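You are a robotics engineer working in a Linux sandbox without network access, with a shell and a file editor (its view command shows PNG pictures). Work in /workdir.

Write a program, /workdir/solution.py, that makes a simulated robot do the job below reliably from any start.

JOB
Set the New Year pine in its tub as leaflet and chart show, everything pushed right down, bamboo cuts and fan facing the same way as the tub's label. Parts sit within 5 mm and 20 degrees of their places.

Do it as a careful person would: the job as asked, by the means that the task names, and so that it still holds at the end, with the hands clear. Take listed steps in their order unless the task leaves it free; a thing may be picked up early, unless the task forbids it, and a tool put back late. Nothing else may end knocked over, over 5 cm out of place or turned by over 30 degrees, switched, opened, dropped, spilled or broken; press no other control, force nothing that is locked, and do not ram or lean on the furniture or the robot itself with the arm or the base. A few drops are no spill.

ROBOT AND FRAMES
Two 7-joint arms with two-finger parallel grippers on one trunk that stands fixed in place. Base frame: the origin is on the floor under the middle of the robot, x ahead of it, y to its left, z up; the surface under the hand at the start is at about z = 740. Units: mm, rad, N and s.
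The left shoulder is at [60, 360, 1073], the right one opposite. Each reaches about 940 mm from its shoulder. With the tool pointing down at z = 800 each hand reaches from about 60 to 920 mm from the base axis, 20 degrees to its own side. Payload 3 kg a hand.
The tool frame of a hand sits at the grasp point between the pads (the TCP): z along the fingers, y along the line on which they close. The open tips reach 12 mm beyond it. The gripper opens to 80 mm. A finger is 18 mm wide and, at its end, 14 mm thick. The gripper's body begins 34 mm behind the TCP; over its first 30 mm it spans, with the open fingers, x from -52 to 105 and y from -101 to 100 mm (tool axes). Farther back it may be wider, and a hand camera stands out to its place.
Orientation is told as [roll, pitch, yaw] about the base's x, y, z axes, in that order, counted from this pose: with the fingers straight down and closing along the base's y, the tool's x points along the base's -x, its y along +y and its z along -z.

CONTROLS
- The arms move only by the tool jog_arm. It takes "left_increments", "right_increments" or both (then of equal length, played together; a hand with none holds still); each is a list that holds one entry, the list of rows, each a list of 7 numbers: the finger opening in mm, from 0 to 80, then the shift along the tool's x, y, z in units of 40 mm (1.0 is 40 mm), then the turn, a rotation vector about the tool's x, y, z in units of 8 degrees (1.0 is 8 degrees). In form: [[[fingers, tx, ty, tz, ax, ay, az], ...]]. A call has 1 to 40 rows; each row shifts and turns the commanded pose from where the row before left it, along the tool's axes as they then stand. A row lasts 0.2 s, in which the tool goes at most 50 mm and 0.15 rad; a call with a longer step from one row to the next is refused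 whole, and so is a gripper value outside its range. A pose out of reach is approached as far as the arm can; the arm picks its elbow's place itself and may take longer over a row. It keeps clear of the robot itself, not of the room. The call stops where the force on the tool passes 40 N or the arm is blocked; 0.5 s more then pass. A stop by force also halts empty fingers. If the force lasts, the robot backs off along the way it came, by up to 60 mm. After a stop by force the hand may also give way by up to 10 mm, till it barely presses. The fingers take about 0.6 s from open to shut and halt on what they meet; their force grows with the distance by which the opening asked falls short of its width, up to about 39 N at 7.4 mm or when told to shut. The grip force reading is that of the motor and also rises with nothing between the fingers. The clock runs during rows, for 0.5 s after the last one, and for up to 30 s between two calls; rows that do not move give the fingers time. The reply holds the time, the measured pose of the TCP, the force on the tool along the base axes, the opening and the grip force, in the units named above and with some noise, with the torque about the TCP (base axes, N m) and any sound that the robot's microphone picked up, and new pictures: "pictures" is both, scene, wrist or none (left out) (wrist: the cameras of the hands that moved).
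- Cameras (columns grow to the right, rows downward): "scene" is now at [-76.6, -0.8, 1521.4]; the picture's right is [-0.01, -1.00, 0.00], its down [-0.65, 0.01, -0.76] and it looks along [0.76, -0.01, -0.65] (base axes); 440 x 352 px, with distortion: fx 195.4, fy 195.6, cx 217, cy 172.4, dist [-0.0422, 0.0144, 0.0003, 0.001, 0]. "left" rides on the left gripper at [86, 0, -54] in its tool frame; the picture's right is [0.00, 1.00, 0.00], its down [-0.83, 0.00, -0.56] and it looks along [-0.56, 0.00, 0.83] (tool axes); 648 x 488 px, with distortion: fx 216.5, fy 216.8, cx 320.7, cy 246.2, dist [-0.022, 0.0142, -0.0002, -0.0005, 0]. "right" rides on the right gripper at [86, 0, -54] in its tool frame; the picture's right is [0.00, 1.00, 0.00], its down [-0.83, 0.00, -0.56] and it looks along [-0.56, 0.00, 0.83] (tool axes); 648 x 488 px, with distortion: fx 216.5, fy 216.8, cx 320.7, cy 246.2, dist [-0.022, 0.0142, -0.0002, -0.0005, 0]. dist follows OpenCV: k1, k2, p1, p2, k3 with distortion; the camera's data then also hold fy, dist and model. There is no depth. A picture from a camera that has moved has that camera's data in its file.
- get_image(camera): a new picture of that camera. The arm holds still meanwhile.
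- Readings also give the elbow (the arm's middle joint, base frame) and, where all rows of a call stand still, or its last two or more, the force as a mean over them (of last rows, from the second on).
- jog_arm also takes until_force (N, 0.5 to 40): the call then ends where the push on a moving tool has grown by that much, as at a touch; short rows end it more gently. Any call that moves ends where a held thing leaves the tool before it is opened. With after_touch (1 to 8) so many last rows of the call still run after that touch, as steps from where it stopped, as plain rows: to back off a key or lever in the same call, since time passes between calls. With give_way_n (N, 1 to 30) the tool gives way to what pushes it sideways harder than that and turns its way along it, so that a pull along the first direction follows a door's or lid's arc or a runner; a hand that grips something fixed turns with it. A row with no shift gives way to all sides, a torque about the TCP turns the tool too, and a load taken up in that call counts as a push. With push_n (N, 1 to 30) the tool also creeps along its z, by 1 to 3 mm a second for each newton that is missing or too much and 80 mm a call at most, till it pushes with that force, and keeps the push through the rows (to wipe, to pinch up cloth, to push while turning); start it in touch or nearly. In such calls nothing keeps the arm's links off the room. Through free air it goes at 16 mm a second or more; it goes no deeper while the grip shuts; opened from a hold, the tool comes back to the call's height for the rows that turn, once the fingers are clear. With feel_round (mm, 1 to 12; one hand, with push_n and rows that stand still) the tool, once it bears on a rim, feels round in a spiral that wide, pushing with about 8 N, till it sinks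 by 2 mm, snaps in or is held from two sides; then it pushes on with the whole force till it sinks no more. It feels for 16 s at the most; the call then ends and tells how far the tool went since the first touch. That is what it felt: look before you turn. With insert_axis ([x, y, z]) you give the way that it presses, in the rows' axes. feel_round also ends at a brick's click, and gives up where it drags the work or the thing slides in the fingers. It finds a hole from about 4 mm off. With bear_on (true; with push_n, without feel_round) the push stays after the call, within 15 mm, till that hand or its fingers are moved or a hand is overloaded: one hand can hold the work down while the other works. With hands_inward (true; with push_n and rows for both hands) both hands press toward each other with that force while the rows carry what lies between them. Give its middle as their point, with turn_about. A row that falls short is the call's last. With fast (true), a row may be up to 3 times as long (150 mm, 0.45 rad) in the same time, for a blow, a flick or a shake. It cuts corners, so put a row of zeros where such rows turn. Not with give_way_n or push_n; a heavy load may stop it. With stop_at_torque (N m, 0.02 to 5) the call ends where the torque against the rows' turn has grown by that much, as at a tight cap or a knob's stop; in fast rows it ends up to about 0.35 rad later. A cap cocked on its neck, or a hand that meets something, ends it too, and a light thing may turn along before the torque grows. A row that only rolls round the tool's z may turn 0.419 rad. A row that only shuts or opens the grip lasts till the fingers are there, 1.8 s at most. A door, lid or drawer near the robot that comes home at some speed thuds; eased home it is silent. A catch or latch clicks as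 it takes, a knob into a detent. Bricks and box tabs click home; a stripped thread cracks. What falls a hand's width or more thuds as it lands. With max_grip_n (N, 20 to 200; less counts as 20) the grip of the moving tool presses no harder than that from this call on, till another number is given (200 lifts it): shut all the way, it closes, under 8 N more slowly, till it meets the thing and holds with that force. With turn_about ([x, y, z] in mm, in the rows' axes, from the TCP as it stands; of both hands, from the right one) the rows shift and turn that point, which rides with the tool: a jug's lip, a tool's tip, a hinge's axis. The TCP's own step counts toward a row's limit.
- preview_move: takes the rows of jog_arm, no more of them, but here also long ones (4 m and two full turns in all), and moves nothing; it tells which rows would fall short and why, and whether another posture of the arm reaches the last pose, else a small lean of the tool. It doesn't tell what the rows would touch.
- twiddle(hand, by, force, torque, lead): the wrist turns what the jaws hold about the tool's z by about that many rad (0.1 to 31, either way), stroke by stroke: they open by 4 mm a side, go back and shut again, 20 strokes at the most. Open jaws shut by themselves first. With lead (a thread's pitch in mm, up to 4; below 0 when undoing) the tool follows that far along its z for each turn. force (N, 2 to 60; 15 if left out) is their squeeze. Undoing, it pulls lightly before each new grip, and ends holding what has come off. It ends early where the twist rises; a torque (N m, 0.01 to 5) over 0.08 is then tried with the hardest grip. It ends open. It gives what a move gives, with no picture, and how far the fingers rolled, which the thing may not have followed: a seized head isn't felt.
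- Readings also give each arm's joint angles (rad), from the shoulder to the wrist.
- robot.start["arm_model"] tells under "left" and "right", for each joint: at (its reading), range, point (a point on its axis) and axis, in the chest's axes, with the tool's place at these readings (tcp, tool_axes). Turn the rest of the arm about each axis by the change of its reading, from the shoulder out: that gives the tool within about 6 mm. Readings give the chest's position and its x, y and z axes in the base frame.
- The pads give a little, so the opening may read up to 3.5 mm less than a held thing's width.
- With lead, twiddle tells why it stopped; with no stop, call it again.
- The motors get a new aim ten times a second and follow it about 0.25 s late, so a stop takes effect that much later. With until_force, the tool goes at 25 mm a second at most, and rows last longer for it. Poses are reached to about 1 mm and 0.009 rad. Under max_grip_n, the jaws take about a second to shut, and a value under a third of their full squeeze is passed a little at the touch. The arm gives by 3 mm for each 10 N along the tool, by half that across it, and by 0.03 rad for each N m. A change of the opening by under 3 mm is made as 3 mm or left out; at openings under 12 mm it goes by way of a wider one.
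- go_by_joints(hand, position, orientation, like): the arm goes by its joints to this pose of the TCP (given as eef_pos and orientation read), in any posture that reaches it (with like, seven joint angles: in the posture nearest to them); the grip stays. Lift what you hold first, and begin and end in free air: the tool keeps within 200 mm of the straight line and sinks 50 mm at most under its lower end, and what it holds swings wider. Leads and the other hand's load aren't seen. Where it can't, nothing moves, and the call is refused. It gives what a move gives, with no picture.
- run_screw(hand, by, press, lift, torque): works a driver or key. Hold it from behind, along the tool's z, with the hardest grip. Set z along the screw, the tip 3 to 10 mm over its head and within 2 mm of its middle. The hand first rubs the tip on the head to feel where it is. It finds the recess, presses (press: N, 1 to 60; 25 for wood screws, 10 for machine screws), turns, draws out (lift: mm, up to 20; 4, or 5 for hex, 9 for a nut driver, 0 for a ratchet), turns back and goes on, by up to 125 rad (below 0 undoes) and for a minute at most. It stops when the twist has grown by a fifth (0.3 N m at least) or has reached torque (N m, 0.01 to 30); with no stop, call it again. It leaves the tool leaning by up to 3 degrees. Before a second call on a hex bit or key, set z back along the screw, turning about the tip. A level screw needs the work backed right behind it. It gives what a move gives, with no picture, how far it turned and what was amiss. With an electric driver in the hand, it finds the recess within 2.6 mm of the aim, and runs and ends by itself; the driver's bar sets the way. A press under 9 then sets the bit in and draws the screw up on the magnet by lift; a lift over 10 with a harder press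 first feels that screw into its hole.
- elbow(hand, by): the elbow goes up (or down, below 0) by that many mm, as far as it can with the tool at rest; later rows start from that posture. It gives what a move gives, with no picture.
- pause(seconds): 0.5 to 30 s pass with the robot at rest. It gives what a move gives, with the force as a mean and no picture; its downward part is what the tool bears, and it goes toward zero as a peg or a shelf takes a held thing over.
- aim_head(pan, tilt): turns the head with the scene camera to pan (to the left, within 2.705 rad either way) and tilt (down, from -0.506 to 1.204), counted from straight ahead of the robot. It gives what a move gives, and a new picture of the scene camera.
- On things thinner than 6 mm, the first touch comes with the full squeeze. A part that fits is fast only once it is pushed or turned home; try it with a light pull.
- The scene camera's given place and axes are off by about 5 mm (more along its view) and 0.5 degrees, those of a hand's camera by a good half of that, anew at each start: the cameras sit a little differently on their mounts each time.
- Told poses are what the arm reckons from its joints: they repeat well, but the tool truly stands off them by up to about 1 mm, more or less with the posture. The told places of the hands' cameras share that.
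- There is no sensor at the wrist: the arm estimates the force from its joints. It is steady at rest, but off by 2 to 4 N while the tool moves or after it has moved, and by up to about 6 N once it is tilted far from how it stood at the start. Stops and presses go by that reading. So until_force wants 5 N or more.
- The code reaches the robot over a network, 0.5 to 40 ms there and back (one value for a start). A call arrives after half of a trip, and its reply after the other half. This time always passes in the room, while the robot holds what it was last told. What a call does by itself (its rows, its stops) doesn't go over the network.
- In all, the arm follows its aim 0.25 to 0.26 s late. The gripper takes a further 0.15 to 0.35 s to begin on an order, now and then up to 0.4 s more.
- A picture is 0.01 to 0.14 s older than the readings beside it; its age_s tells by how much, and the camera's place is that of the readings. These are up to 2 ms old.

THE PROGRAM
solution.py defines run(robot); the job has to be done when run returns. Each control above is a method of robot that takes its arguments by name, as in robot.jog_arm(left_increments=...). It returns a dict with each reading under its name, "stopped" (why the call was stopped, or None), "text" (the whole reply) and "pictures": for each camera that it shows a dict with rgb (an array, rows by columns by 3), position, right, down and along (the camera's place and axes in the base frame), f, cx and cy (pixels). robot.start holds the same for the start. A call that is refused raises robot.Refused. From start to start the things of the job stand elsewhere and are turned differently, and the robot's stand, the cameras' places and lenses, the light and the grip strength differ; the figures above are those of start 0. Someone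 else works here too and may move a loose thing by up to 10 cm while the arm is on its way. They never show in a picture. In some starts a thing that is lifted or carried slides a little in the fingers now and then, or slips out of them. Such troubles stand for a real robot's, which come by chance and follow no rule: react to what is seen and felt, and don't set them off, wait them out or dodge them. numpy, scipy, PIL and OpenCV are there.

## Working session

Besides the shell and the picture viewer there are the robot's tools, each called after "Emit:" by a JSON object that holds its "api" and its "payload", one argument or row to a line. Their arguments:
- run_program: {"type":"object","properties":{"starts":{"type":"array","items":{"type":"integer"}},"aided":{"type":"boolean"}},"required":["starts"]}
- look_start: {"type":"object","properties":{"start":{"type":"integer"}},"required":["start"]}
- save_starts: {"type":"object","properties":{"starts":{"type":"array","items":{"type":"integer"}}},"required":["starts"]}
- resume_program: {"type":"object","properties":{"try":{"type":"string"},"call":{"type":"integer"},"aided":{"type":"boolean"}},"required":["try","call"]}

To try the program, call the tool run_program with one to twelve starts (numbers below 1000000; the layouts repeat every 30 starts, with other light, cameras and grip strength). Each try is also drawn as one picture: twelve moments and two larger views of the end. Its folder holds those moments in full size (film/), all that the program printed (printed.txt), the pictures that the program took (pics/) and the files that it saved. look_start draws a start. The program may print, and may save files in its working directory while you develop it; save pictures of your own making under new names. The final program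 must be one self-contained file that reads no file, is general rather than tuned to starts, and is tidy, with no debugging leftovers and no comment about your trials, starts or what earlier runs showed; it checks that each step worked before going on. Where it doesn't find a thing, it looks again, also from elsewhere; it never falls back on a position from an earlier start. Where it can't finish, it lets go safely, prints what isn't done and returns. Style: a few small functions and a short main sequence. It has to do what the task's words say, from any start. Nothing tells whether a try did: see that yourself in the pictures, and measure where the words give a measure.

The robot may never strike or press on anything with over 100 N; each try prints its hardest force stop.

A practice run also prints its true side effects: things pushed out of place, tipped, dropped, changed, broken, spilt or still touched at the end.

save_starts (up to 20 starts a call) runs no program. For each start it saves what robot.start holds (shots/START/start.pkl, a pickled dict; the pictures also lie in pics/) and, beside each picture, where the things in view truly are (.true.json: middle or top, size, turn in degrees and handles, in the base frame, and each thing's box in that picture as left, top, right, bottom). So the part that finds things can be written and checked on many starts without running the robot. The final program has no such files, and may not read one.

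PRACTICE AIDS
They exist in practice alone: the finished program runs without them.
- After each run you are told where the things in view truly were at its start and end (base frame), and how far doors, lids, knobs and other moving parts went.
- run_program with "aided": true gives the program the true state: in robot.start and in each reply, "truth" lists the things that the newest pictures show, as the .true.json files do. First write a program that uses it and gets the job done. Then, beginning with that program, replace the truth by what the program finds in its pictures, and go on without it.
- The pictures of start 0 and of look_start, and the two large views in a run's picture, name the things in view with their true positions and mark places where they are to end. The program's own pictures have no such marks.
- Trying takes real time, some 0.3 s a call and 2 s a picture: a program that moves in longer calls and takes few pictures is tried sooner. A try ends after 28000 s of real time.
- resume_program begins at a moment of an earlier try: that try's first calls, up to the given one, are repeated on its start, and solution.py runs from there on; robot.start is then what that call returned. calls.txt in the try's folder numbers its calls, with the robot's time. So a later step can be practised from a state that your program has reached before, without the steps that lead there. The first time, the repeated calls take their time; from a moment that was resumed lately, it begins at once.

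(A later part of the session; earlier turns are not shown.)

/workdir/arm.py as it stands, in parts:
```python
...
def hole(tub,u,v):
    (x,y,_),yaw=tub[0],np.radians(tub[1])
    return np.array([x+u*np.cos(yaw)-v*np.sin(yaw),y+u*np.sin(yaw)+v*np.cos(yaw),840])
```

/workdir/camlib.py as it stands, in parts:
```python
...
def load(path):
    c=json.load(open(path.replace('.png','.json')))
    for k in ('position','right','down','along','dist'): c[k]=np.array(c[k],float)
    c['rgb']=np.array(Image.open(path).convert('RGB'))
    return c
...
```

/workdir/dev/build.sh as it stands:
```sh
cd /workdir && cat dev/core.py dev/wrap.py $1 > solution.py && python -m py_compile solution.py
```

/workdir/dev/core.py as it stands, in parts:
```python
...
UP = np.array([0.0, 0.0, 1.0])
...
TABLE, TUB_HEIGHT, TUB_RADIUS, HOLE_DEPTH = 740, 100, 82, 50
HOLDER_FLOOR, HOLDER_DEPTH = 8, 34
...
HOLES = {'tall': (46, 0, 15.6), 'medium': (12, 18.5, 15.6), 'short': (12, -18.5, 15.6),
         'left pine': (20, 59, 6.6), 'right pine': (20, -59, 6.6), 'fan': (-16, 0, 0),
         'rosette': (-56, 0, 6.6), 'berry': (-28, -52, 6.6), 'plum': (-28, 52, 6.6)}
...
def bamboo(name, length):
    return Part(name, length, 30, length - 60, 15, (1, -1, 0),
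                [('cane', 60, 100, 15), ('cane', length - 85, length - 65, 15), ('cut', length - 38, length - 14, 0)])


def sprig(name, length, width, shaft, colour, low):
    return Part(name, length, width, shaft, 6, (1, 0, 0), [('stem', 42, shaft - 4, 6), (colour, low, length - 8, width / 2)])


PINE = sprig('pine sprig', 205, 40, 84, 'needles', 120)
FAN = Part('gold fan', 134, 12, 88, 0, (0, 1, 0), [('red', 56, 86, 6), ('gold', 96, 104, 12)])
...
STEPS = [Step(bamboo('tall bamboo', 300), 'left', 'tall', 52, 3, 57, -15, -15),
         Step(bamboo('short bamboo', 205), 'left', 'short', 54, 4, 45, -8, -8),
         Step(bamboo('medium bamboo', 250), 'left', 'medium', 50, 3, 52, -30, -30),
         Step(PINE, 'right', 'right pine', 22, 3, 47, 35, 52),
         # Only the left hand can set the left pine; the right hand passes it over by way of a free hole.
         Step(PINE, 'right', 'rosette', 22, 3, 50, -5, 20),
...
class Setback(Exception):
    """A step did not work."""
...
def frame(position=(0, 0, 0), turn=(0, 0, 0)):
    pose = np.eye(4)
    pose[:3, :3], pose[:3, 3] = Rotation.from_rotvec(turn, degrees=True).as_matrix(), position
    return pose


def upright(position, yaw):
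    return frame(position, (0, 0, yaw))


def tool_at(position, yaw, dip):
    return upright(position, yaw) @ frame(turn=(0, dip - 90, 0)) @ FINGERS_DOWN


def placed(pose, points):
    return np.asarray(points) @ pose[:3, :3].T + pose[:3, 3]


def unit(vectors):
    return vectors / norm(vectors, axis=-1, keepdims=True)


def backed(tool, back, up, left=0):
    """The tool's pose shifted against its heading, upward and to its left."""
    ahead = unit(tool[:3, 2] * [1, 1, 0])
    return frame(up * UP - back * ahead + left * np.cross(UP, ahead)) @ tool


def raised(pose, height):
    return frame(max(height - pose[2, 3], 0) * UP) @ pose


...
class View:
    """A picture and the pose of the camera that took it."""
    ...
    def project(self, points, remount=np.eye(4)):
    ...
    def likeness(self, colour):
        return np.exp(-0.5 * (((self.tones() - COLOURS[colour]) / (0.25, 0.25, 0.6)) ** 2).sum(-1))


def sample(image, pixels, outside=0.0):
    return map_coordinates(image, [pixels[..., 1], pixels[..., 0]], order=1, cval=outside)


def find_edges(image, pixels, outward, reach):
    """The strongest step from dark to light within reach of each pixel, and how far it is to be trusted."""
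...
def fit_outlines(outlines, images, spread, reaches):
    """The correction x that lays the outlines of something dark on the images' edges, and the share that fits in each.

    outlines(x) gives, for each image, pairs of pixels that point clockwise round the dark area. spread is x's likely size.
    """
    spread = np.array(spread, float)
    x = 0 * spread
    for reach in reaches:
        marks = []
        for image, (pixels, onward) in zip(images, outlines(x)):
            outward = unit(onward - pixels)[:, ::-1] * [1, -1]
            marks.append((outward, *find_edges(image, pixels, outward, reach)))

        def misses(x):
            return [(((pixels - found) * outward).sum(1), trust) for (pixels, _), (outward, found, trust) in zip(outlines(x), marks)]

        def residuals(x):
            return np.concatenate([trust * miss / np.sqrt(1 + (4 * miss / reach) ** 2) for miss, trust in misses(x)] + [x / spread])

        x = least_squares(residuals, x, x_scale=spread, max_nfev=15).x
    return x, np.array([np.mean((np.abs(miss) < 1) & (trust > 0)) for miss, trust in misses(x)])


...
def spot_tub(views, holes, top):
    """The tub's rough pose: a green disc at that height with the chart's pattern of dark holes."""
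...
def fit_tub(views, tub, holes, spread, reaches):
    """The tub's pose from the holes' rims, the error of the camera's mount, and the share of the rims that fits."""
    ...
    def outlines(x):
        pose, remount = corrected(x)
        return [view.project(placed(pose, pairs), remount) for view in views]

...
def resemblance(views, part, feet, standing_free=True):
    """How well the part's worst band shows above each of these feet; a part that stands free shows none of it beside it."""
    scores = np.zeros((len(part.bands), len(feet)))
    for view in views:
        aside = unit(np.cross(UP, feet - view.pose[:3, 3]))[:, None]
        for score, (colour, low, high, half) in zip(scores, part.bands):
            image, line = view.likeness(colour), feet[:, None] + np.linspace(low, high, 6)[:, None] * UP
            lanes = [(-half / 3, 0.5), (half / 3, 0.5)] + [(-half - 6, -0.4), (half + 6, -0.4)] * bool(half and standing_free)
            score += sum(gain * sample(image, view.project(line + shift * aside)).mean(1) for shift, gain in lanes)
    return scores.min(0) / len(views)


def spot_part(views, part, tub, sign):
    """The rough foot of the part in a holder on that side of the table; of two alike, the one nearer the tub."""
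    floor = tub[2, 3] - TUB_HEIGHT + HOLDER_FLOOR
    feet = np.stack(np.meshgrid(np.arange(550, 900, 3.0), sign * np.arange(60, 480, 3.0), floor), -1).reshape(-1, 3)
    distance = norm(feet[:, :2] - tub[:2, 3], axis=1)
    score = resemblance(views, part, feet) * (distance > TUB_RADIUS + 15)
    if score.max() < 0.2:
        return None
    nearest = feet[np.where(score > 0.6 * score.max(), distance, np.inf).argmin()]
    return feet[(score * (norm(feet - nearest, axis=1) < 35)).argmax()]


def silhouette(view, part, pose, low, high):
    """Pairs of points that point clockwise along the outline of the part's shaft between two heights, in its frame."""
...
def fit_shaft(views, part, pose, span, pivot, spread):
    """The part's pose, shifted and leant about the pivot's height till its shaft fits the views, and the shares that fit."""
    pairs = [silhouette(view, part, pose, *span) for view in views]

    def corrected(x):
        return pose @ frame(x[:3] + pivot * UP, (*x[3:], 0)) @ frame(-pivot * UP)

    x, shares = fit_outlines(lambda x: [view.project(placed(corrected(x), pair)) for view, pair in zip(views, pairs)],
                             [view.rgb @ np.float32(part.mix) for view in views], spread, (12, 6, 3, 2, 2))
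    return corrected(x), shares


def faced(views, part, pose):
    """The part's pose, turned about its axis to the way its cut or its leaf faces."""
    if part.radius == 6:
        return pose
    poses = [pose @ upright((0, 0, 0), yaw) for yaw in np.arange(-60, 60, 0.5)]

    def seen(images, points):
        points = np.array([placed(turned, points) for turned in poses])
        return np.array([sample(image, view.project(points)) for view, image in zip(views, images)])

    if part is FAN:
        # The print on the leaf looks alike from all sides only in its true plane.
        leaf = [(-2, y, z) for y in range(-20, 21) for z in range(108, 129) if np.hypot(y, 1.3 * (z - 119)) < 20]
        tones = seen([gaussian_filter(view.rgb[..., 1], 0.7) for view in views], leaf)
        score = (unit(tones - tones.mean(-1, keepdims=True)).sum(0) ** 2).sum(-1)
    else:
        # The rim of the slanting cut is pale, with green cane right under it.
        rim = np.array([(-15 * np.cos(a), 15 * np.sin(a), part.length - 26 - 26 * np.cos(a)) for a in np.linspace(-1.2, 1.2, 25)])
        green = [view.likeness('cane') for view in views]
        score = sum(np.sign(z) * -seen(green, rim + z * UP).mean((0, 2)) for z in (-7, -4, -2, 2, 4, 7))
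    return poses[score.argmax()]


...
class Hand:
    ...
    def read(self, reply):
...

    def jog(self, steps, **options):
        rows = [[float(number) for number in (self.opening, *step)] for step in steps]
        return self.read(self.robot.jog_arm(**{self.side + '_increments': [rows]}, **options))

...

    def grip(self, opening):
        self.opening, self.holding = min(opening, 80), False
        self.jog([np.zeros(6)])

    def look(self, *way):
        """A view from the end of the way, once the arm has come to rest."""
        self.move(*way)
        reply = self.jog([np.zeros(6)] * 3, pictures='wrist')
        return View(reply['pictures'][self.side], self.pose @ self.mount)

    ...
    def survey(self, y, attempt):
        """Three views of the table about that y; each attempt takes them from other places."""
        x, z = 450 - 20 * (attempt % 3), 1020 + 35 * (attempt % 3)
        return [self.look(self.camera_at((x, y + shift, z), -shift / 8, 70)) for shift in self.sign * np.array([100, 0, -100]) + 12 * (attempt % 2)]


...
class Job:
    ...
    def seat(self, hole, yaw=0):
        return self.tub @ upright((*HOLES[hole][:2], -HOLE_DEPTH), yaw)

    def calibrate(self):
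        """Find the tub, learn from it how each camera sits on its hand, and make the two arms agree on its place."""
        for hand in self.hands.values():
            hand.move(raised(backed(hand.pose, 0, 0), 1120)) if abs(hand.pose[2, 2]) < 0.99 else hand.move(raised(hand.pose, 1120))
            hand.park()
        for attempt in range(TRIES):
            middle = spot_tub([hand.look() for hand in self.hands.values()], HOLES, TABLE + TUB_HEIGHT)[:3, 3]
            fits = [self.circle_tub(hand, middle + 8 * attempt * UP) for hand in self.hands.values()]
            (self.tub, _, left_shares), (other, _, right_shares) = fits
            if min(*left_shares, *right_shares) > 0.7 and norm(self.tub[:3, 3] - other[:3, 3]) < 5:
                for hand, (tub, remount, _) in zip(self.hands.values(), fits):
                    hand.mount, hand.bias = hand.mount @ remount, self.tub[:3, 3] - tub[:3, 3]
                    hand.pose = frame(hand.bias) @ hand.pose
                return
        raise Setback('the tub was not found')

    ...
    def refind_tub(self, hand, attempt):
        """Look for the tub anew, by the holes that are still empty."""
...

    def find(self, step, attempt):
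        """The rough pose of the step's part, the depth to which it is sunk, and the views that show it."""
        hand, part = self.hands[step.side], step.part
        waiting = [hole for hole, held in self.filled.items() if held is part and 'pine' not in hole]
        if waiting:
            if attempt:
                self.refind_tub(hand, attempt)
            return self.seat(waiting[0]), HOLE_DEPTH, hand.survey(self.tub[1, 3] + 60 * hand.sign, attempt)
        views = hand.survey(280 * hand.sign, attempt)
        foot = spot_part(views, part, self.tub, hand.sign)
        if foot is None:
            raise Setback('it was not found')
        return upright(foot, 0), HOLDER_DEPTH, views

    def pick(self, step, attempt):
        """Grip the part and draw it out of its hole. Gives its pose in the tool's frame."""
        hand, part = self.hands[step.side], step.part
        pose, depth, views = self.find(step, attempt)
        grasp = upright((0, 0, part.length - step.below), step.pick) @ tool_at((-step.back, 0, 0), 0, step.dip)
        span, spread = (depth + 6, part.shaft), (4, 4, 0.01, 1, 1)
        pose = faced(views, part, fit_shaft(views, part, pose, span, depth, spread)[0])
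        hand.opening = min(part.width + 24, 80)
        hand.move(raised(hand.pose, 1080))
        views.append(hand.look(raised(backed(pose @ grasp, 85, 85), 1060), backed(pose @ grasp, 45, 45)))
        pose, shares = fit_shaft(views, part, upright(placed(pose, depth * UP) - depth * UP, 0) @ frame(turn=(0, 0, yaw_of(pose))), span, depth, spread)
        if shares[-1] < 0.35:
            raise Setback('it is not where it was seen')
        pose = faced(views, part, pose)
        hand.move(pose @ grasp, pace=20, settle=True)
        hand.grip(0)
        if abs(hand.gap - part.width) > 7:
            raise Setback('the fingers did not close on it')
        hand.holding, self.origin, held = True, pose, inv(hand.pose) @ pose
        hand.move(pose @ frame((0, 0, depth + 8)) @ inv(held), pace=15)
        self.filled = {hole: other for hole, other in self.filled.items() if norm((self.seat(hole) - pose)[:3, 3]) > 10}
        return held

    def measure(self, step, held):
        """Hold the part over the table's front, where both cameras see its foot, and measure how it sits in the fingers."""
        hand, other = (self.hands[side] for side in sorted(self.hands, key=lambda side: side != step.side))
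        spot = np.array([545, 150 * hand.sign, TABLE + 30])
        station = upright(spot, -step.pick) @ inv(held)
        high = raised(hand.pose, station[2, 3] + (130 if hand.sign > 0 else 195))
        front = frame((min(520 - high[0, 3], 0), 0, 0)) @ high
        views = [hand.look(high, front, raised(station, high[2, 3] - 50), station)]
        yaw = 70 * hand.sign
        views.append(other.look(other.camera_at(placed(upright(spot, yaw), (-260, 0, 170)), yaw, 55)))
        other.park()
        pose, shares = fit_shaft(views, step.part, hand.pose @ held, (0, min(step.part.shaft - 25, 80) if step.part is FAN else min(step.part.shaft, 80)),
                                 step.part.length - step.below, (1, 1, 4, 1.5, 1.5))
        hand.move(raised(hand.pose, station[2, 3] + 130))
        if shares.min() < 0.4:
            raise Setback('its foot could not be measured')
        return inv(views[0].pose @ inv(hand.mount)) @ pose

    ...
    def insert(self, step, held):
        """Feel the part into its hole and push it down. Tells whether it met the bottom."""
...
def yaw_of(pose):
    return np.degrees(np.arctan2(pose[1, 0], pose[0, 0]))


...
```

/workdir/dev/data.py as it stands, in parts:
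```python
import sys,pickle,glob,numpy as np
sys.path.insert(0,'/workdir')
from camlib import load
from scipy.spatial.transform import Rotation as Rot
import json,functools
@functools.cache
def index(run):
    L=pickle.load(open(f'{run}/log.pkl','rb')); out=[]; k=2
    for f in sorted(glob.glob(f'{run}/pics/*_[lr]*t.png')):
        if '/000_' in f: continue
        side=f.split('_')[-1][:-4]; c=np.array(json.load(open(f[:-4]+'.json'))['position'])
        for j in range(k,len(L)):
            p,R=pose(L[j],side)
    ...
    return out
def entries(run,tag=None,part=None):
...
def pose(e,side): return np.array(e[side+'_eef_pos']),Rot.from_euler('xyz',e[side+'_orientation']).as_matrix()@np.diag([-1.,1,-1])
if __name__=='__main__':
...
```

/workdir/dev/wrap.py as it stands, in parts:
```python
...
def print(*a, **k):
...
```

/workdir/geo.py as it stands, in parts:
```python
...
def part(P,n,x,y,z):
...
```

```bash
cd /workdir && cat > dev/o1.py <<'E'
import sys,glob,time; sys.path.insert(0,'/workdir/dev')
from data import entries,load,pose as oldpose
from core import *
import core
np.set_printoptions(suppress=True,precision=2,linewidth=220)
RUNS=sorted(glob.glob('runs/01[01]_start*'),key=lambda r:int(r.split('start')[1]))
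def view(e,re=np.eye(4)):
    c=load(e['file']); P=np.eye(4); P[:3,:3]=Rotation.from_matrix(np.transpose([c[k] for k in('right','down','along')])).as_matrix(); P[:3,3]=c['position']; return View(c,P@re)
def tubtruth(e):
    t=[t for t in e['truth'] if 'tub' in t['name']][0]; return np.array([*t['centre'][:2],840,t['yaw']+90])
def d(p,T): return np.r_[p[:3,3],yaw_of(p)]-T
if __name__=='__main__':
 for run in RUNS[int(sys.argv[1]):int(sys.argv[2])]:
    E=entries(run,'park')[:2]; T=tubtruth(E[0]); t0=time.time()
    print(run,'park',d(spot_tub([view(e) for e in E],HOLES,840),T))
    for side,sg in(('left',1),('right',-1)):
        V=[view(e) for e in entries(run,'calib') if e['side']==side]
        g=spot_tub(V,HOLES,840); tub,re,sh=fit_tub(V,g,HOLES,(20,20,20,10,6,6,10,.6,.6,.6),(10,5,2.5,2))
        print('  ',side,d(g,T),d(tub,T),sh)
        S=[view(e,re) for e in entries(run,'survey') if e['side']==side]
        for st in STEPS:
            if st.side!=side or st.hole=='left pine' or (st.part is PINE and st.hole=='rosette'): continue
            feet=np.stack(np.meshgrid(np.arange(550,900,3.0),sg*np.arange(60,480,3.0),748),-1).reshape(-1,3); sc=resemblance(S,st.part,feet)
            f=spot_part(S,st.part,tub,sg)
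            if f is None: print('     ',st.part.name,'NONE',sc.max()); continue
            second=sc[norm(feet-f,axis=1)>50]; 
            p,sh=fit_shaft(S,st.part,upright(f,0),(40,st.part.shaft),34,(4,4,.01,1,1))
            L=view(entries(run,'look',{'right pine':'pineR'}.get(st.hole,st.part.name))[0],re)
            p2,sh=fit_shaft(S+[L],st.part,upright(f,0),(40,st.part.shaft),34,(4,4,.01,1,1))
            print(f'      {st.hole:10}',f[:2],f'{sc.max():.2f} {second.max():.2f}',placed(p,34*UP)[:2],np.degrees(p[:2,2]),placed(p2,34*UP)[:2],np.degrees(p2[:2,2]),sh,f'{yaw_of(faced(S,st.part,p)):.1f} {yaw_of(faced(S+[L],st.part,p2)):.1f}')
    print(round(time.time()-t0))
E
python dev/o1.py 0 3
```

```text
runs/010_start1 park [-4. -7.  0. -1.]
   left [ 0. -3.  0. -1.] [-1.27  0.32 -2.01 -0.79] [1. 1. 1.]
      tall       [733. 360.] 0.30 0.28 [761.25 360.16] [ 2.86 -0.05] [766.1  359.97] [ 1.79 -0.2 ] [0.51 0.43 0.46] -22.5 -23.5
      short      [778. 195.] 0.60 0.60 [770.75 197.85] [-0.08 -0.44] [773.12 196.17] [0.54 0.34] [0.55 0.49 0.76] -60.0 35.5
      medium     [751. 201.] 0.50 0.35 [768.5  199.17] [ 0.9  -1.23] [768.54 198.55] [ 1.61 -0.51] [0.45 0.7  0.56] 22.0 -25.0
      fan        [625. 219.] 0.50 0.03 [625.9  218.86] [-0.16 -0.21] [626.9  219.44] [-0.32 -0.56] [0.95 0.97 0.5 ] 56.0 -2.0
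   right [-4.  -3.   0.  -2.5] [ 0.63  0.05 -1.58 -0.86] [0.98 1.   0.98]
      right pine [ 766. -204.] 0.65 0.65 [ 771.34 -200.37] [0.2 0.1] [ 770.21 -200.45] [0.3  0.04] [0.92 1.   1.  ] -0.0 -0.0
      rosette    [ 634. -315.] 0.25 0.10 [ 630.4  -320.53] [-0.05 -0.04] [ 630.45 -320.51] [-0.02 -0.15] [0.83 0.89 1.  ] -0.0 -0.0
      berry      [ 637. -216.] 0.47 0.10 [ 631.66 -220.53] [-0.2  -0.01] [ 630.96 -220.26] [-0.23  0.08] [1. 1. 1.] -0.0 0.0
      plum       [ 763. -279.] 0.53 0.21 [ 769.65 -281.26] [0.2  0.02] [ 768.12 -280.64] [ 0.1  -0.09] [0.53 1.   0.58] -0.0 0.0
8
runs/010_start2 park [-11.  -8.   0.   1.]
   left [-1.  0.  0.  1.] [-0.37 -0.66  1.06  0.77] [1. 1. 1.]
      tall       [799. 357.] 0.35 0.35 [773.63 360.95] [-1.24  0.23] [771.46 359.61] [-1.03  0.4 ] [0.84 0.41 0.52] 25.5 25.0
      short      [784. 198.] 0.67 0.67 [773.74 199.52] [-0.39  0.06] [770.77 199.01] [-0.18  0.31] [0.74 0.61 0.57] -60.0 -60.0
      medium     [754. 204.] 0.50 0.37 [771.21 200.41] [ 1.02 -0.44] [769.32 199.85] [ 0.96 -0.24] [0.7  0.65 0.69] 27.0 -17.0
      fan        [625. 222.] 0.51 0.05 [629.22 220.14] [-0.2 -0.1] [629.54 219.65] [-0.25  0.22] [1. 1. 1.] 49.0 -2.5
   right [-5. -4.  0.  1.] [-0.95 -2.   -1.83  0.46] [0.9  1.   0.97]
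      right pine [ 763. -201.] 0.70 0.70 [ 768.28 -201.17] [0.17 0.49] [ 768.04 -201.08] [0.38 0.37] [1. 1. 1.] -0.0 -0.0
      purple rosette NONE 0.13937205507461087Traceback (most recent call last):
  File "/workdir/dev/o1.py", line 28, in <module>
    L=view(entries(run,'look',{'right pine':'pineR'}.get(st.hole,st.part.name))[0],re)
           ~~~~~~~~~~~~~~~~~~~~~~~~~~~~~~~~~~~~~~~~~~~~~~~~~~~~~~~~~~~~~~~~~~~~^^^
IndexError: list index out of range
```

```bash
cd /workdir && cat > dev/o2.py <<'E'
from o1 import *
tiles=[]
for run in (RUNS[1],RUNS[5],RUNS[8]):
    V=[view(e) for e in entries(run,'calib') if e['side']=='left']; T=tubtruth(entries(run,'calib')[0])
    tub,re,sh=fit_tub(V,upright(T[:3],T[3]),HOLES,(20,20,20,10,6,6,10,.6,.6,.6),(10,5,2.5,2))
    row=[]
    for w in (view(entries(run,'survey')[0],re),view(entries(run,'look','tall')[0],re)):
        foot=np.array([770,360,748.]); aside=unit(np.cross(UP,foot-w.pose[:3,3]))
        u,z=np.meshgrid(np.arange(30,-30,-.5),np.arange(310,20,-.66)); px=w.project(foot+u[...,None]*aside+z[...,None]*UP).astype(np.float32)
        im=cv2.remap(w.rgb,px[...,0],px[...,1],cv2.INTER_CUBIC).clip(0,255); l=np.log(im+12)
        for c in (im,np.dstack([128+1.5*(im[...,0]-im[...,1])]*3),np.dstack([im[...,2]*1.2]*3),np.dstack([128+150*(l[...,0]+l[...,2]-2*l[...,1])]*3),np.dstack([im[...,0]]*3)):
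            c=c.clip(0,255).astype(np.uint8); c[::8,[30,90]]=(0,255,255); row.append(c)
    tiles.append(np.hstack(row))
cv2.imwrite('v.png',np.vstack(tiles)[...,::-1])
E
python dev/o2.py
```

```text
(no output)
```

View /workdir/v.png

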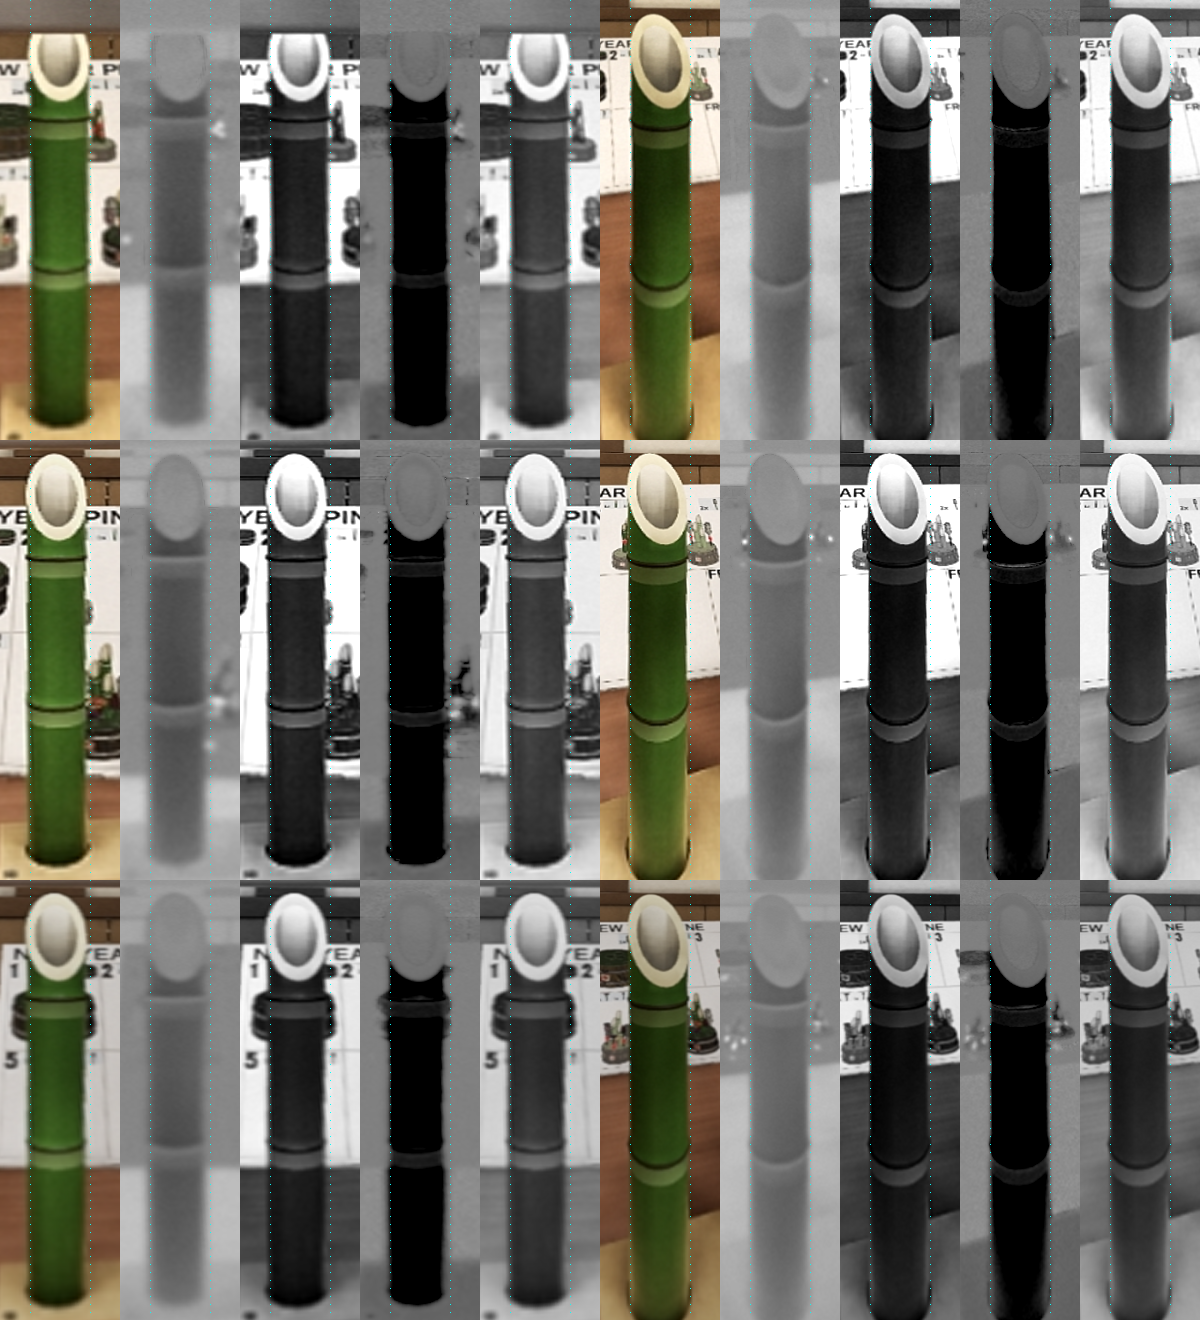

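```bash
cd /workdir && python - <<'E'
s=open('dev/core.py').read()
def rep(a,b):
    global s
    assert s.count(a)==1,(a,s.count(a)); s=s.replace(a,b)
rep("length - 60, 15, (1, -1, 0),","length - 60, 14.5, (1, -0.5, 0),")
rep("('cane', length - 85, length - 65, 15)","('cane', length - 80, length - 62, 15)")
rep("[('stem', 42, shaft - 4, 6),","[('stem', 36, shaft - 18, 6),")
rep("(0.25, 0.25, 0.6)","(0.27, 0.27, 0.7)")
rep("lanes = [(-half / 3, 0.5), (half / 3, 0.5)] + [(-half - 6, -0.4), (half + 6, -0.4)]","lanes = [(-half / 2, 0.5), (half / 2, 0.5)] + [(-half - 4, -0.4), (half + 4, -0.4)]")
rep("""    nearest = feet[np.where(score > 0.6 * score.max(), distance, np.inf).argmin()]
    return feet[(score * (norm(feet - nearest, axis=1) < 35)).argmax()]""","""    if part is PINE:
        nearest = feet[np.where(score > 0.6 * score.max(), distance, np.inf).argmin()]
        score *= norm(feet - nearest, axis=1) < 40
    return feet[score.argmax()]""")
rep("""            return [(((pixels - found) * outward).sum(1), trust) for (pixels, _), (outward, found, trust) in zip(outlines(x), marks)]""",
"""            return [(((pixels - found) * outward).sum(1) + swell, trust)
                    for (pixels, _), (outward, found, trust), swell in zip(outlines(x[:count]), marks, x[count:])]""")
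rep("""    spread = np.array(spread, float)
    x = 0 * spread""","""    count, spread = len(spread), np.r_[spread, [0.7] * len(images)]  # blur lets an outline swell or shrink a little
    x = 0 * spread""")
rep("zip(images, outlines(x)):","zip(images, outlines(x[:count])):")
rep("    return x, np.array([np.mean((np.abs(miss)","    return x[:count], np.array([np.mean((np.abs(miss)")
rep("x, z = 450 - 20 * (attempt % 3), 1020 + 35 * (attempt % 3)","x, z = 450 - 20 * (attempt % 3), 1030 + 30 * (attempt % 3)")
rep("-shift / 8, 70))","-shift / 8, 65))")
open('dev/core.py','w').write(s)
s=open('dev/o1.py').read()
s=s.replace("L=view(entries(run,'look',{'right pine':'pineR'}.get(st.hole,st.part.name))[0],re)","L=entries(run,'look',{'right pine':'pineR'}.get(st.hole,st.part.name))\n            if not L: continue\n            L=view(L[0],re)")
open('dev/o1.py','w').write(s)
E
python dev/o1.py 0 14 > /tmp/o1.txt; for k in tall short medium fan pine rosette berry plum; do grep $k /tmp/o1.txt | sed 's/  */ /g' | head -7; done; grep -c NONE /tmp/o1.txt; grep park /tmp/o1.txt | cut -d' ' -f3- | tr '\n' ' '
```

```text
 tall [805. 354.] 0.34 0.31 [808.29 355.03] [ 0.44 -0.02] [771.64 359.1 ] [-1.23 0.08] [0.51 0.61 0.87] -60.0 -19.5
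 tall [805. 357.] 0.44 0.34 [805.85 358.14] [0. 0.09] [805.89 358.13] [0.04 0.09] [0.97 0.12 0.03] -55.5 -58.0
 tall [808. 357.] 0.41 0.34 [803.97 357.99] [-0.77 -0.02] [773.99 359.94] [-1.22 0.02] [0.96 0.64 0.85] -35.5 25.0
 tall [844. 357.] 0.36 0.34 [837.63 356.66] [-1.06 0.09] [837.42 356.67] [-1.12 0.09] [0.85 0.19 0.09] -60.0 -56.0
 tall [805. 357.] 0.36 0.33 [801.55 356.91] [-0.54 -0.24] [770.24 359.58] [-0.9 -0.04] [0.93 0.75 0.9 ] -50.5 -16.0
 tall [841. 357.] 0.37 0.32 [838.91 357.89] [-0.69 0.17] [839.99 357.82] [-0.44 0.17] [0.72 0.19 0.02] -60.0 -57.5
 tall [808. 357.] 0.44 0.34 [801.48 357.45] [-1.6 0.1] [776.19 359.37] [-1.68 0.22] [0.9 0.39 0.9 ] -29.5 25.5
 short [769. 279.] 0.67 0.59 [767.76 278.25] [-0.19 -0.03] [772.66 279.46] [-0.6 -0.08] [0.5 1. 0.95] -32.0 -26.0
 short [766. 282.] 0.72 0.53 [769.64 280.64] [-0.04 0.03] [767.18 279.8 ] [-0.56 0.01] [0.49 1. 0.92] -23.5 -16.5
 short [772. 279.] 0.67 0.56 [772.55 279.99] [-0.47 -0.14] [772.92 280.05] [-0.72 -0.12] [1. 1. 0.91] -31.5 -26.0
 short [769. 282.] 0.73 0.52 [770.71 281.35] [-0.44 -0.25] [767.93 280.2 ] [-0.43 0.1 ] [0.52 0.97 0.91] -24.0 -19.0
 short [766. 279.] 0.72 0.52 [768.34 279.49] [-0.64 -0.24] [771.85 280.17] [-0.83 -0.08] [0.54 1. 0.91] -26.0 -19.0
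 short [778. 282.] 0.68 0.50 [772.19 282.04] [-0.57 0.41] [767.86 280.7 ] [-0.86 0.37] [0.56 0.89 0.94] -10.0 -9.0
 short [766. 279.] 0.72 0.58 [771.03 279.17] [0.37 0.17] [773.57 279.83] [0.08 0.16] [0.5 0.96 0.91] -31.0 -26.5
 medium [760. 198.] 0.50 0.40 [766.57 198.49] [0.08 0.05] [771.06 198.49] [-0.2 0.03] [0.49 1. 0.89] 24.0 -21.5
 medium [769. 198.] 0.52 0.36 [770.67 200.51] [-0.32 0.12] [768.36 200.43] [-0.28 0.15] [0.47 0.98 0.88] 24.0 -14.0
 medium [766. 198.] 0.48 0.38 [771.83 199.78] [0.08 0.01] [772.21 199.83] [-0.32 -0.02] [0.72 1. 0.9 ] 28.0 -20.0
 medium [763. 201.] 0.47 0.35 [771.24 201.05] [-0.23 0.01] [767.98 200.89] [-0.12 0.09] [0.47 0.9 0.81] -24.0 -12.0
 medium [763. 198.] 0.49 0.38 [768.43 199.5 ] [-0.19 -0.05] [769.51 199.36] [0.17 0.03] [0.69 0.98 0.77] 27.0 -17.5
 medium [739. 366.] 0.41 0.39 [738.96 364.02] [ 0.14 -0.01] [740.02 363.94] [ 0.18 -0. ] [0.85 0.05 0. ] 4.5 4.5
 medium [769. 198.] 0.54 0.37 [770.37 199.02] [-0.39 0.11] [772.96 198.98] [-0.56 0.14] [0.5 0.89 0.91] 3.0 -19.5
 fan [625. 219.] 0.48 0.03 [626.17 219.52] [-0.44 -0.27] [625.94 219.78] [-0.36 -0.37] [1. 1. 1.] 58.5 -0.5
 fan [625. 222.] 0.46 0.05 [629.61 220.18] [-0.6 -0.04] [629.88 219.82] [-0.49 -0.06] [0.98 1. 1. ] 56.5 -2.0
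 fan [628. 222.] 0.44 0.06 [630.34 220.62] [-0.66 -0.14] [630.38 220.54] [-0.72 -0.01] [0.98 1. 0.83] 59.5 -1.0
 fan [625. 222.] 0.49 0.04 [627.77 220.34] [-0.47 -0.52] [627.79 220.25] [-0.55 -0.3 ] [1. 1. 0.98] 59.5 -1.5
 fan [628. 222.] 0.51 0.06 [632.01 221.38] [-0.64 -0.26] [633.5 219.82] [-0.65 0.04] [1. 0.5 1. ] 59.5 -14.5
 fan [625. 222.] 0.43 0.03 [629.01 219.95] [-0.53 -0.14] [628.99 220. ] [-0.47 -0.24] [1. 1. 0.95] 57.0 -1.5
 fan [628. 222.] 0.57 0.03 [629.96 220.68] [-0.69 -0.1 ] [630.59 220.04] [-0.67 -0.03] [1. 0.83 0.98] 56.0 -1.0
 right pine [ 772. -198.] 0.51 0.51 [ 772.48 -200.35] [0.06 0.12] [ 769.85 -200.28] [ 0.23 -0.05] [0.51 1. 0.98] -0.0 0.0
 right pine [ 769. -201.] 0.53 0.53 [ 768.32 -201.1 ] [0. 0.47] [ 767.92 -200.95] [0.4 0.14] [1. 1. 0.98] -0.0 -0.0
 right pine [ 775. -198.] 0.45 0.45 [ 770.49 -198.53] [-0.07 0.4 ] [ 772.43 -198.45] [0.1 0.36] [0.49 1. 1. ] 0.0 -0.0
 right pine [ 781. -195.] 0.60 0.60 [ 772.35 -198.88] [-0.28 0.25] [ 774.15 -198.74] [-0.01 0.05] [0.61 1. 1. ] 0.0 0.0
 right pine [ 769. -201.] 0.66 0.66 [ 771.22 -200.21] [0.11 0.35] [ 770.17 -200.25] [0.23 0.24] [1. 1. 1.] -0.0 -0.0
 right pine [ 775. -198.] 0.48 0.48 [ 771.38 -199.84] [-0.15 0.31] [ 771.21 -199.8 ] [0.02 0.23] [1. 1. 1.] 0.0 -0.0
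 right pine [ 781. -192.] 0.48 0.48 [ 770.13 -196.57] [-0.33 0.16] [ 773.08 -196.6 ] [-0.26 0.19] [0.49 1. 1. ] 0.0 0.0
 rosette [ 637. -321.] 0.32 0.11 [ 630.53 -320.71] [-0.16 0.11] [ 630.46 -320.51] [-0.12 0.08] [0.86 0.89 1. ] 0.0 0.0
 purple rosette NONE 0.19757842817307858
 rosette [ 643. -327.] 0.29 0.06 [ 641.59 -326.53] [-0.03 -0.01] [ 630.56 -319.27] [-0.14 0. ] [0.8 0.89 1. ] -0.0 0.0
 rosette [ 640. -327.] 0.23 0.10 [ 630.84 -320.12] [-0.16 0.08] [ 630.9 -320.13] [-0.12 -0.12] [0.74 0.86 1. ] 0.0 -0.0
 rosette [ 640. -327.] 0.23 0.08 [ 640.33 -327.68] [-0. -0.06] [ 630.55 -320.97] [-0.21 0.04] [0.77 0.86 1. ] -0.0 0.0
 rosette [ 640. -327.] 0.29 0.07 [ 638.52 -326.11] [-0.04 0.02] [ 630.14 -320.76] [-0.17 0.03] [0.83 0.86 1. ] 0.0 0.0
 rosette [ 640. -324.] 0.33 0.10 [ 638.39 -324.09] [0.02 0.02] [ 630.18 -318.26] [-0.12 0. ] [0.71 0.89 1. ] -0.0 0.0
 berry [ 631. -222.] 0.42 0.15 [ 630.96 -220.76] [-0.04 0.19] [ 631.98 -219.75] [-0.09 0.05] [1. 0.49 1. ] 0.0 0.0
 berry [ 631. -216.] 0.43 0.15 [ 629.43 -219.61] [-0.2 -0.1] [ 629.4 -219.69] [-0.18 -0.03] [1. 1. 1.] -0.0 -0.0
 berry [ 634. -216.] 0.43 0.13 [ 630.34 -219.9 ] [-0.15 -0.02] [ 630.45 -219.72] [-0.19 -0.11] [1. 1. 1.] -0.0 -0.0
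 berry [ 631. -219.] 0.50 0.14 [ 630.13 -220.96] [0.04 0.04] [ 630.34 -220.69] [0.05 0.1 ] [1. 1. 1.] -0.0 -0.0
 berry [ 631. -219.] 0.46 0.14 [ 630.09 -220.64] [-0.07 -0.03] [ 630.12 -220.58] [-0.07 -0.03] [1. 1. 1.] -0.0 -0.0
 berry [ 625. -216.] 0.39 0.13 [ 628.29 -218.34] [0.01 0.28] [ 627.99 -218.65] [-0.08 0.16] [1. 1. 0.98] -0.0 0.0
 berry [ 631. -219.] 0.50 0.15 [ 630.56 -221.06] [-0.08 0.05] [ 630.75 -220.78] [-0.07 0.05] [1. 1. 1.] 0.0 0.0
 plum [ 769. -279.] 0.47 0.28 [ 770.5 -281.37] [-0.02 0.01] [ 766.98 -280.39] [-0.07 0.03] [0.51 1. 0.93] 0.0 0.0
 plum [ 775. -279.] 0.41 0.20 [ 770.12 -279.07] [-0.23 0.12] [ 771.99 -279.55] [-0.13 0.09] [0.51 1. 1. ] 0.0 0.0
 plum [ 769. -282.] 0.40 0.20 [ 770.61 -280.12] [-0.05 0.19] [ 770.91 -280.34] [0.01 0.14] [1. 1. 1.] 0.0 -0.0
 plum [ 769. -282.] 0.45 0.20 [ 770.29 -280.84] [0.01 0.02] [ 770.28 -280.81] [ 0.04 -0.04] [1. 1. 0.98] -0.0 0.0
 plum [ 772. -279.] 0.45 0.17 [ 769.98 -280.56] [-0.06 -0.04] [ 770.03 -280.67] [-0.08 0.12] [1. 1. 1.] -0.0 0.0
 plum [ 769. -276.] 0.49 0.25 [ 769.15 -277.43] [-0.12 0.08] [ 771.6 -278.23] [-0.1 0.25] [0.49 1. 1. ] 0.0 0.0
 plum [ 766. -282.] 0.46 0.26 [ 769.84 -281.8 ] [0.02 0. ] [ 766.87 -280.94] [ 0. -0.05] [0.51 1. 0.93] -0.0 0.0
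1
[-4. -7.  0. -1.] [-11.  -8.   0.   1.] [-1.  -2.   0.  -0.5] [-1.  -1.   0.   0.5] [ 1. -5.  0. -1.] [-6. -2.  0. -1.] [-1.  -1.   0.   0.5] [-10.  -13.    0.    1.5] [-10.   -7.    0.   -1.5] [2. 1. 0. 0.] [-3. -2.  0.  0.] [ 4.  1.  0. -0.] [-1.  -2.   0.   0.5] [-3.  -3.   0.  -0.5] 
```

```bash
cd /workdir && cat > dev/o3.py <<'E'
from o1 import *
def draw(w,part,pose,span,S=6,size=(60,90),reach=2):
    pair=silhouette(w,part,pose,*span); a,b=w.project(placed(pose,pair)); o=unit(b-a)[:,::-1]*[1,-1]
    f,t=find_edges(w.rgb@np.float32(part.mix),a,o,reach); c=(a.min(0)+a.max(0))/2-np.array(size)/2
    M=np.array([[S,0,-c[0]*S],[0,S,-c[1]*S]]); im=cv2.warpAffine(w.rgb,M,(size[0]*S,size[1]*S),flags=cv2.INTER_CUBIC).clip(0,255).astype(np.uint8)
    for p,q,k in zip(a,f,t):
        cv2.circle(im,tuple(((p-c)*S).round().astype(int)),1,(0,255,255),-1)
        if k>0: cv2.circle(im,tuple(((q-c)*S).round().astype(int)),1,(255,0,255),-1)
    return np.ascontiguousarray(im[::-1,::-1])
if __name__=='__main__':
    run=RUNS[0]; T=tubtruth(entries(run,'calib')[0]); tiles=[]
    for side,st,f in(('left',STEPS[1],(769,279,748)),('right',STEPS[3],(772,-198,748))):
        V=[view(e) for e in entries(run,'calib') if e['side']==side]
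        tub,re,sh=fit_tub(V,upright(T[:3],T[3]),HOLES,(20,20,20,10,6,6,10,.6,.6,.6),(10,5,2.5,2))
        S=[view(e,re) for e in entries(run,'survey') if e['side']==side]
        p,sh=fit_shaft(S,st.part,upright(f,0),(40,st.part.shaft),34,(4,4,.01,1,1)); print(sh)
        tiles+=[draw(w,st.part,p,(40,st.part.shaft),size=(50,70)) for w in S]
    cv2.imwrite('v.png',np.hstack(tiles)[...,::-1])
E
python dev/o3.py
```

```text
[1. 1.]
[1. 1.]
```

```bash
cd /workdir && python - <<'E'
s=open('dev/core.py').read()
def rep(a,b):
    global s
    assert s.count(a)==1,(a,s.count(a)); s=s.replace(a,b)
rep("trust * miss / np.sqrt(1 + (4 * miss / reach) ** 2)","trust * miss / (1 + (6 * miss / reach) ** 2) ** 0.25")
rep("return scores.min(0) / len(views)","return np.clip(scores / len(views), 0, 1).prod(0) ** (1 / len(scores))")
rep('"""How well the part\'s worst band shows','"""How well the part\'s bands show')
open('dev/core.py','w').write(s)
E
cat > dev/o4.py <<'E'
from o1 import *
for run in RUNS[:8]:
    V=[view(e) for e in entries(run,'calib') if e['side']=='left']; T=tubtruth(entries(run,'calib')[0])
    tub,re,sh=fit_tub(V,upright(T[:3],T[3]),HOLES,(20,20,20,10,6,6,10,.6,.6,.6),(10,5,2.5,2)); s=''
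    for st,y in zip(STEPS[:3],(360,280,200)):
        w=view(entries(run,'look',st.part.name)[0],re); part=st.part
        p,sh=fit_shaft([w],part,upright((770,y,748),0),(40,part.shaft),34,(1,1,.01,.3,.3)); green=w.likeness('cane'); best=(-9,)
        for slope in (22,24,26,28,30):
          for dz in np.arange(-10,6,.5):
            rim=np.array([(-15*np.cos(a),15*np.sin(a),part.length-26+dz-slope*np.cos(a)) for a in np.linspace(-1.3,1.3,25)])
            Y=np.arange(-30,30,1.); P=np.array([placed(p@upright((0,0,0),a),rim) for a in Y])
            sc=sum(-np.sign(z)*sample(green,w.project(P+z*UP)).mean(1) for z in(-4,-2,-1,1,2,4))
            best=max(best,(round(sc.max(),2),slope,dz,Y[sc.argmax()]))
        s+=f' {np.array(best)} {sh}'
    print(s)
E
python dev/o4.py
```

```text
 [ 1.8 24.  -9.5  0. ] [0.84] [  1.85  24.   -10.     0.  ] [0.91] [ 1.78 24.   -9.5  -1.  ] [0.88]
 [ 1.56 24.   -6.    1.  ] [0.85] [ 1.77 24.   -6.5  -1.  ] [0.93] [ 1.33 24.   -6.5   0.  ] [0.87]
 [ 1.85 22.   -5.5   2.  ] [0.78] [ 1.96 22.   -6.    1.  ] [0.84] [ 1.78 24.   -4.5   0.  ] [0.89]
 [ 1.75 24.   -6.    2.  ] [0.79] [ 1.84 24.   -6.5   1.  ] [0.91] [ 1.47 26.   -4.   -1.  ] [0.82]
 [ 1.69 22.   -9.5   2.  ] [0.88] [  1.79  22.   -10.     2.  ] [0.9] [ 1.52 24.   -8.    0.  ] [0.79]
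 [ 1.96 24.   -4.    1.  ] [0.75] [ 2.02 24.   -6.    1.  ] [0.94] [ 1.79 26.   -4.5  -1.  ] [0.85]
 [ 1.75 22.   -8.5   1.  ] [0.83] [ 1.84 22.   -9.    3.  ] [0.94] [ 1.68 26.   -4.5  -1.  ] [0.89]
 [ 1.52 24.   -6.    1.  ] [0.85] [ 1.57 24.   -6.5   1.  ] [0.89] [ 1.49 24.   -7.5   0.  ] [0.88]
```

```bash
cd /workdir && python - <<'E'
s=open('dev/core.py').read()
def rep(a,b):
    global s
    assert s.count(a)==1,(a,s.count(a)); s=s.replace(a,b)
rep("part.length - 26 - 26 * np.cos(a)) for a in np.linspace(-1.2, 1.2, 25)])","part.length - 31 - 24 * np.cos(a)) for a in np.linspace(-1.2, 1.2, 25)])")
rep("""        score = sum(np.sign(z) * -seen(green, rim + z * UP).mean((0, 2)) for z in (-7, -4, -2, 2, 4, 7))""",
"""        levels = np.array([seen(green, rim + z * UP).mean((0, 2)) for z in range(-10, 11)])
        score = np.max([levels[k - 4:k].sum(0) - levels[k + 1:k + 5].sum(0) for k in range(4, 17)], 0)""")
rep("np.arange(-60, 60, 0.5)","np.arange(-45, 45, 0.5)")
a=s.index("    def find(self, step, attempt):"); b=s.index("        hand.move(pose @ grasp, pace=20, settle=True)")
s=s[:a]+'''    def find(self, step, attempt):
        """The rough pose of the step's part, and the depth to which it is sunk."""
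        hand, part = self.hands[step.side], step.part
        waiting = [hole for hole, held in self.filled.items() if held is part and 'pine' not in hole]
        if waiting:
            if attempt:
                self.refind_tub(hand, attempt)
            return self.seat(waiting[0]), HOLE_DEPTH
        foot = spot_part(hand.survey(280 * hand.sign, attempt), part, self.tub, hand.sign)
        hand.move(raised(hand.pose, 1080))
        if foot is None:
            raise Setback('it was not found')
        return upright(foot, 0), HOLDER_DEPTH

    def pick(self, step, attempt):
        """Grip the part and draw it out of its hole. Gives its pose in the tool's frame."""
        hand, part = self.hands[step.side], step.part
        pose, depth = self.find(step, attempt)
        grasp = upright((0, 0, part.length - step.below), step.pick) @ tool_at((-step.back, 0, 0), 0, step.dip)
        hand.move(raised(backed(pose @ grasp, 90, 90), 1060))
        views = [hand.look(backed(pose @ grasp, 70, 90, left)) for left in (-55, 55)]
        pose, shares = fit_shaft(views, part, pose, (depth + 6, part.shaft), depth, (8, 8, 0.01, 1, 1))
        if shares.min() < 0.4:
            raise Setback('it is not where it was seen')
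        pose = faced(views, part, pose)
        hand.opening = min(part.width + 24, 80)
        hand.move(backed(pose @ grasp, 70, 90), backed(pose @ grasp, 45, 45))
'''+s[b:]
rep("hand.move(raised(backed(hand.pose, 0, 0), 1120)) if abs(hand.pose[2, 2]) < 0.99 else hand.move(raised(hand.pose, 1120))","hand.move(raised(hand.pose, 1120))")
rep("(0, min(step.part.shaft - 25, 80) if step.part is FAN else min(step.part.shaft, 80))","(0, min(step.part.shaft - 20, 80))")
rep("(12, 6, 3, 2, 2)","(14, 7, 4, 2.5, 2.5)")
rep("""        self.move(*way)
        reply = self.jog([np.zeros(6)] * 3, pictures='wrist')
""","""        reply = self.jog(self.steps(way, 40) + [np.zeros(6)] * 5, pictures='wrist')
""")
a=s.index("    def jog(self"); b=s.index("    def grip(self")
s=s[:a]+'''    def steps(self, way, pace):
        """Shifts and turns, in the units of a row, that go straight from pose to pose at `pace` mm a row."""
        steps = []
        for start, end in zip((self.pose, *way), way):
            shift, turn = (inv(start) @ end)[:3, 3], Rotation.from_matrix((inv(start) @ end)[:3, :3]).as_rotvec(degrees=True)
            count = int(max(norm(shift) / pace, norm(turn) / 7.5)) + 1
            steps += [(*shift @ frame(turn=turn * k / count)[:3, :3] / count / 40, *turn / count / 8) for k in range(count)]
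        return steps

    def jog(self, steps, **options):
        rows = [[float(number) for number in (self.opening, *step)] for step in steps]
        for k in range(0, len(rows), 40):
            reply = self.read(self.robot.jog_arm(**{self.side + '_increments': [rows[k:k + 40]]}, **options))
            if reply['stopped']:
                break
        if reply['stopped'] and 'until_force' not in options:
            raise Setback(f'the {self.side} arm was stopped: {reply["stopped"]}')
        return reply

    def move(self, *way, pace=40, settle=False, **options):
        """Go along the way. With until_force, tell whether a touch ended the move."""
        return bool(self.jog(self.steps(way, pace) + [np.zeros(6)] * 4 * settle, **options)['stopped'])

'''+s[b:]
open('dev/core.py','w').write(s)
E
sh dev/build.sh
```

```text
(no output)
```

Emit:
{"api": "run_program", "payload": {
  "starts": [1],
  "aided": true
}}

```text
start 1: the program ran to its end; ended at 626 s after 275 calls; force stops 0; side effects: none; picture: runs/013_start1/film.png
truly, at the start (base frame, mm): straw tub middle [700.0, 25.0, 790.0], turned -89.0 degrees; tall bamboo middle [770.0, 360.0, 898.0], turned -90.0 degrees; medium bamboo middle [770.0, 200.0, 873.0], turned -90.0 degrees; short bamboo middle [770.0, 280.0, 850.0], turned -90.0 degrees; pine sprig middle [772.0, -199.0, 851.0], turned -90.0 degrees; pine sprig middle [770.0, -358.0, 851.0], turned -90.0 degrees; gold fan middle [629.0, 220.0, 815.0], turned -90.0 degrees; plum blossom sprig middle [770.0, -280.0, 839.0], turned -90.0 degrees; red berry sprig middle [630.0, -220.0, 829.0], turned -90.0 degrees; purple rosette middle [630.0, -320.0, 796.0], turned -90.0 degrees
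truly, at the end (base frame, mm): straw tub middle [700.0, 25.0, 790.0], turned -89.0 degrees; tall bamboo middle [746.0, 25.0, 940.0], turned -91.0 degrees; medium bamboo middle [712.0, 44.0, 915.0], turned -90.0 degrees; short bamboo middle [712.0, 6.0, 892.0], turned -91.0 degrees; pine sprig middle [723.0, -31.0, 893.0], turned -73.0 degrees; pine sprig middle [717.0, 85.0, 893.0], turned -96.0 degrees; gold fan middle [683.0, 26.0, 857.0], turned -89.0 degrees; plum blossom sprig middle [671.0, 77.0, 882.0], turned -91.0 degrees; red berry sprig middle [672.0, -27.0, 871.0], turned -88.0 degrees; purple rosette middle [644.0, 26.0, 838.0], turned -107.0 degrees
red berry sprig: it slipped out of the fingers
```

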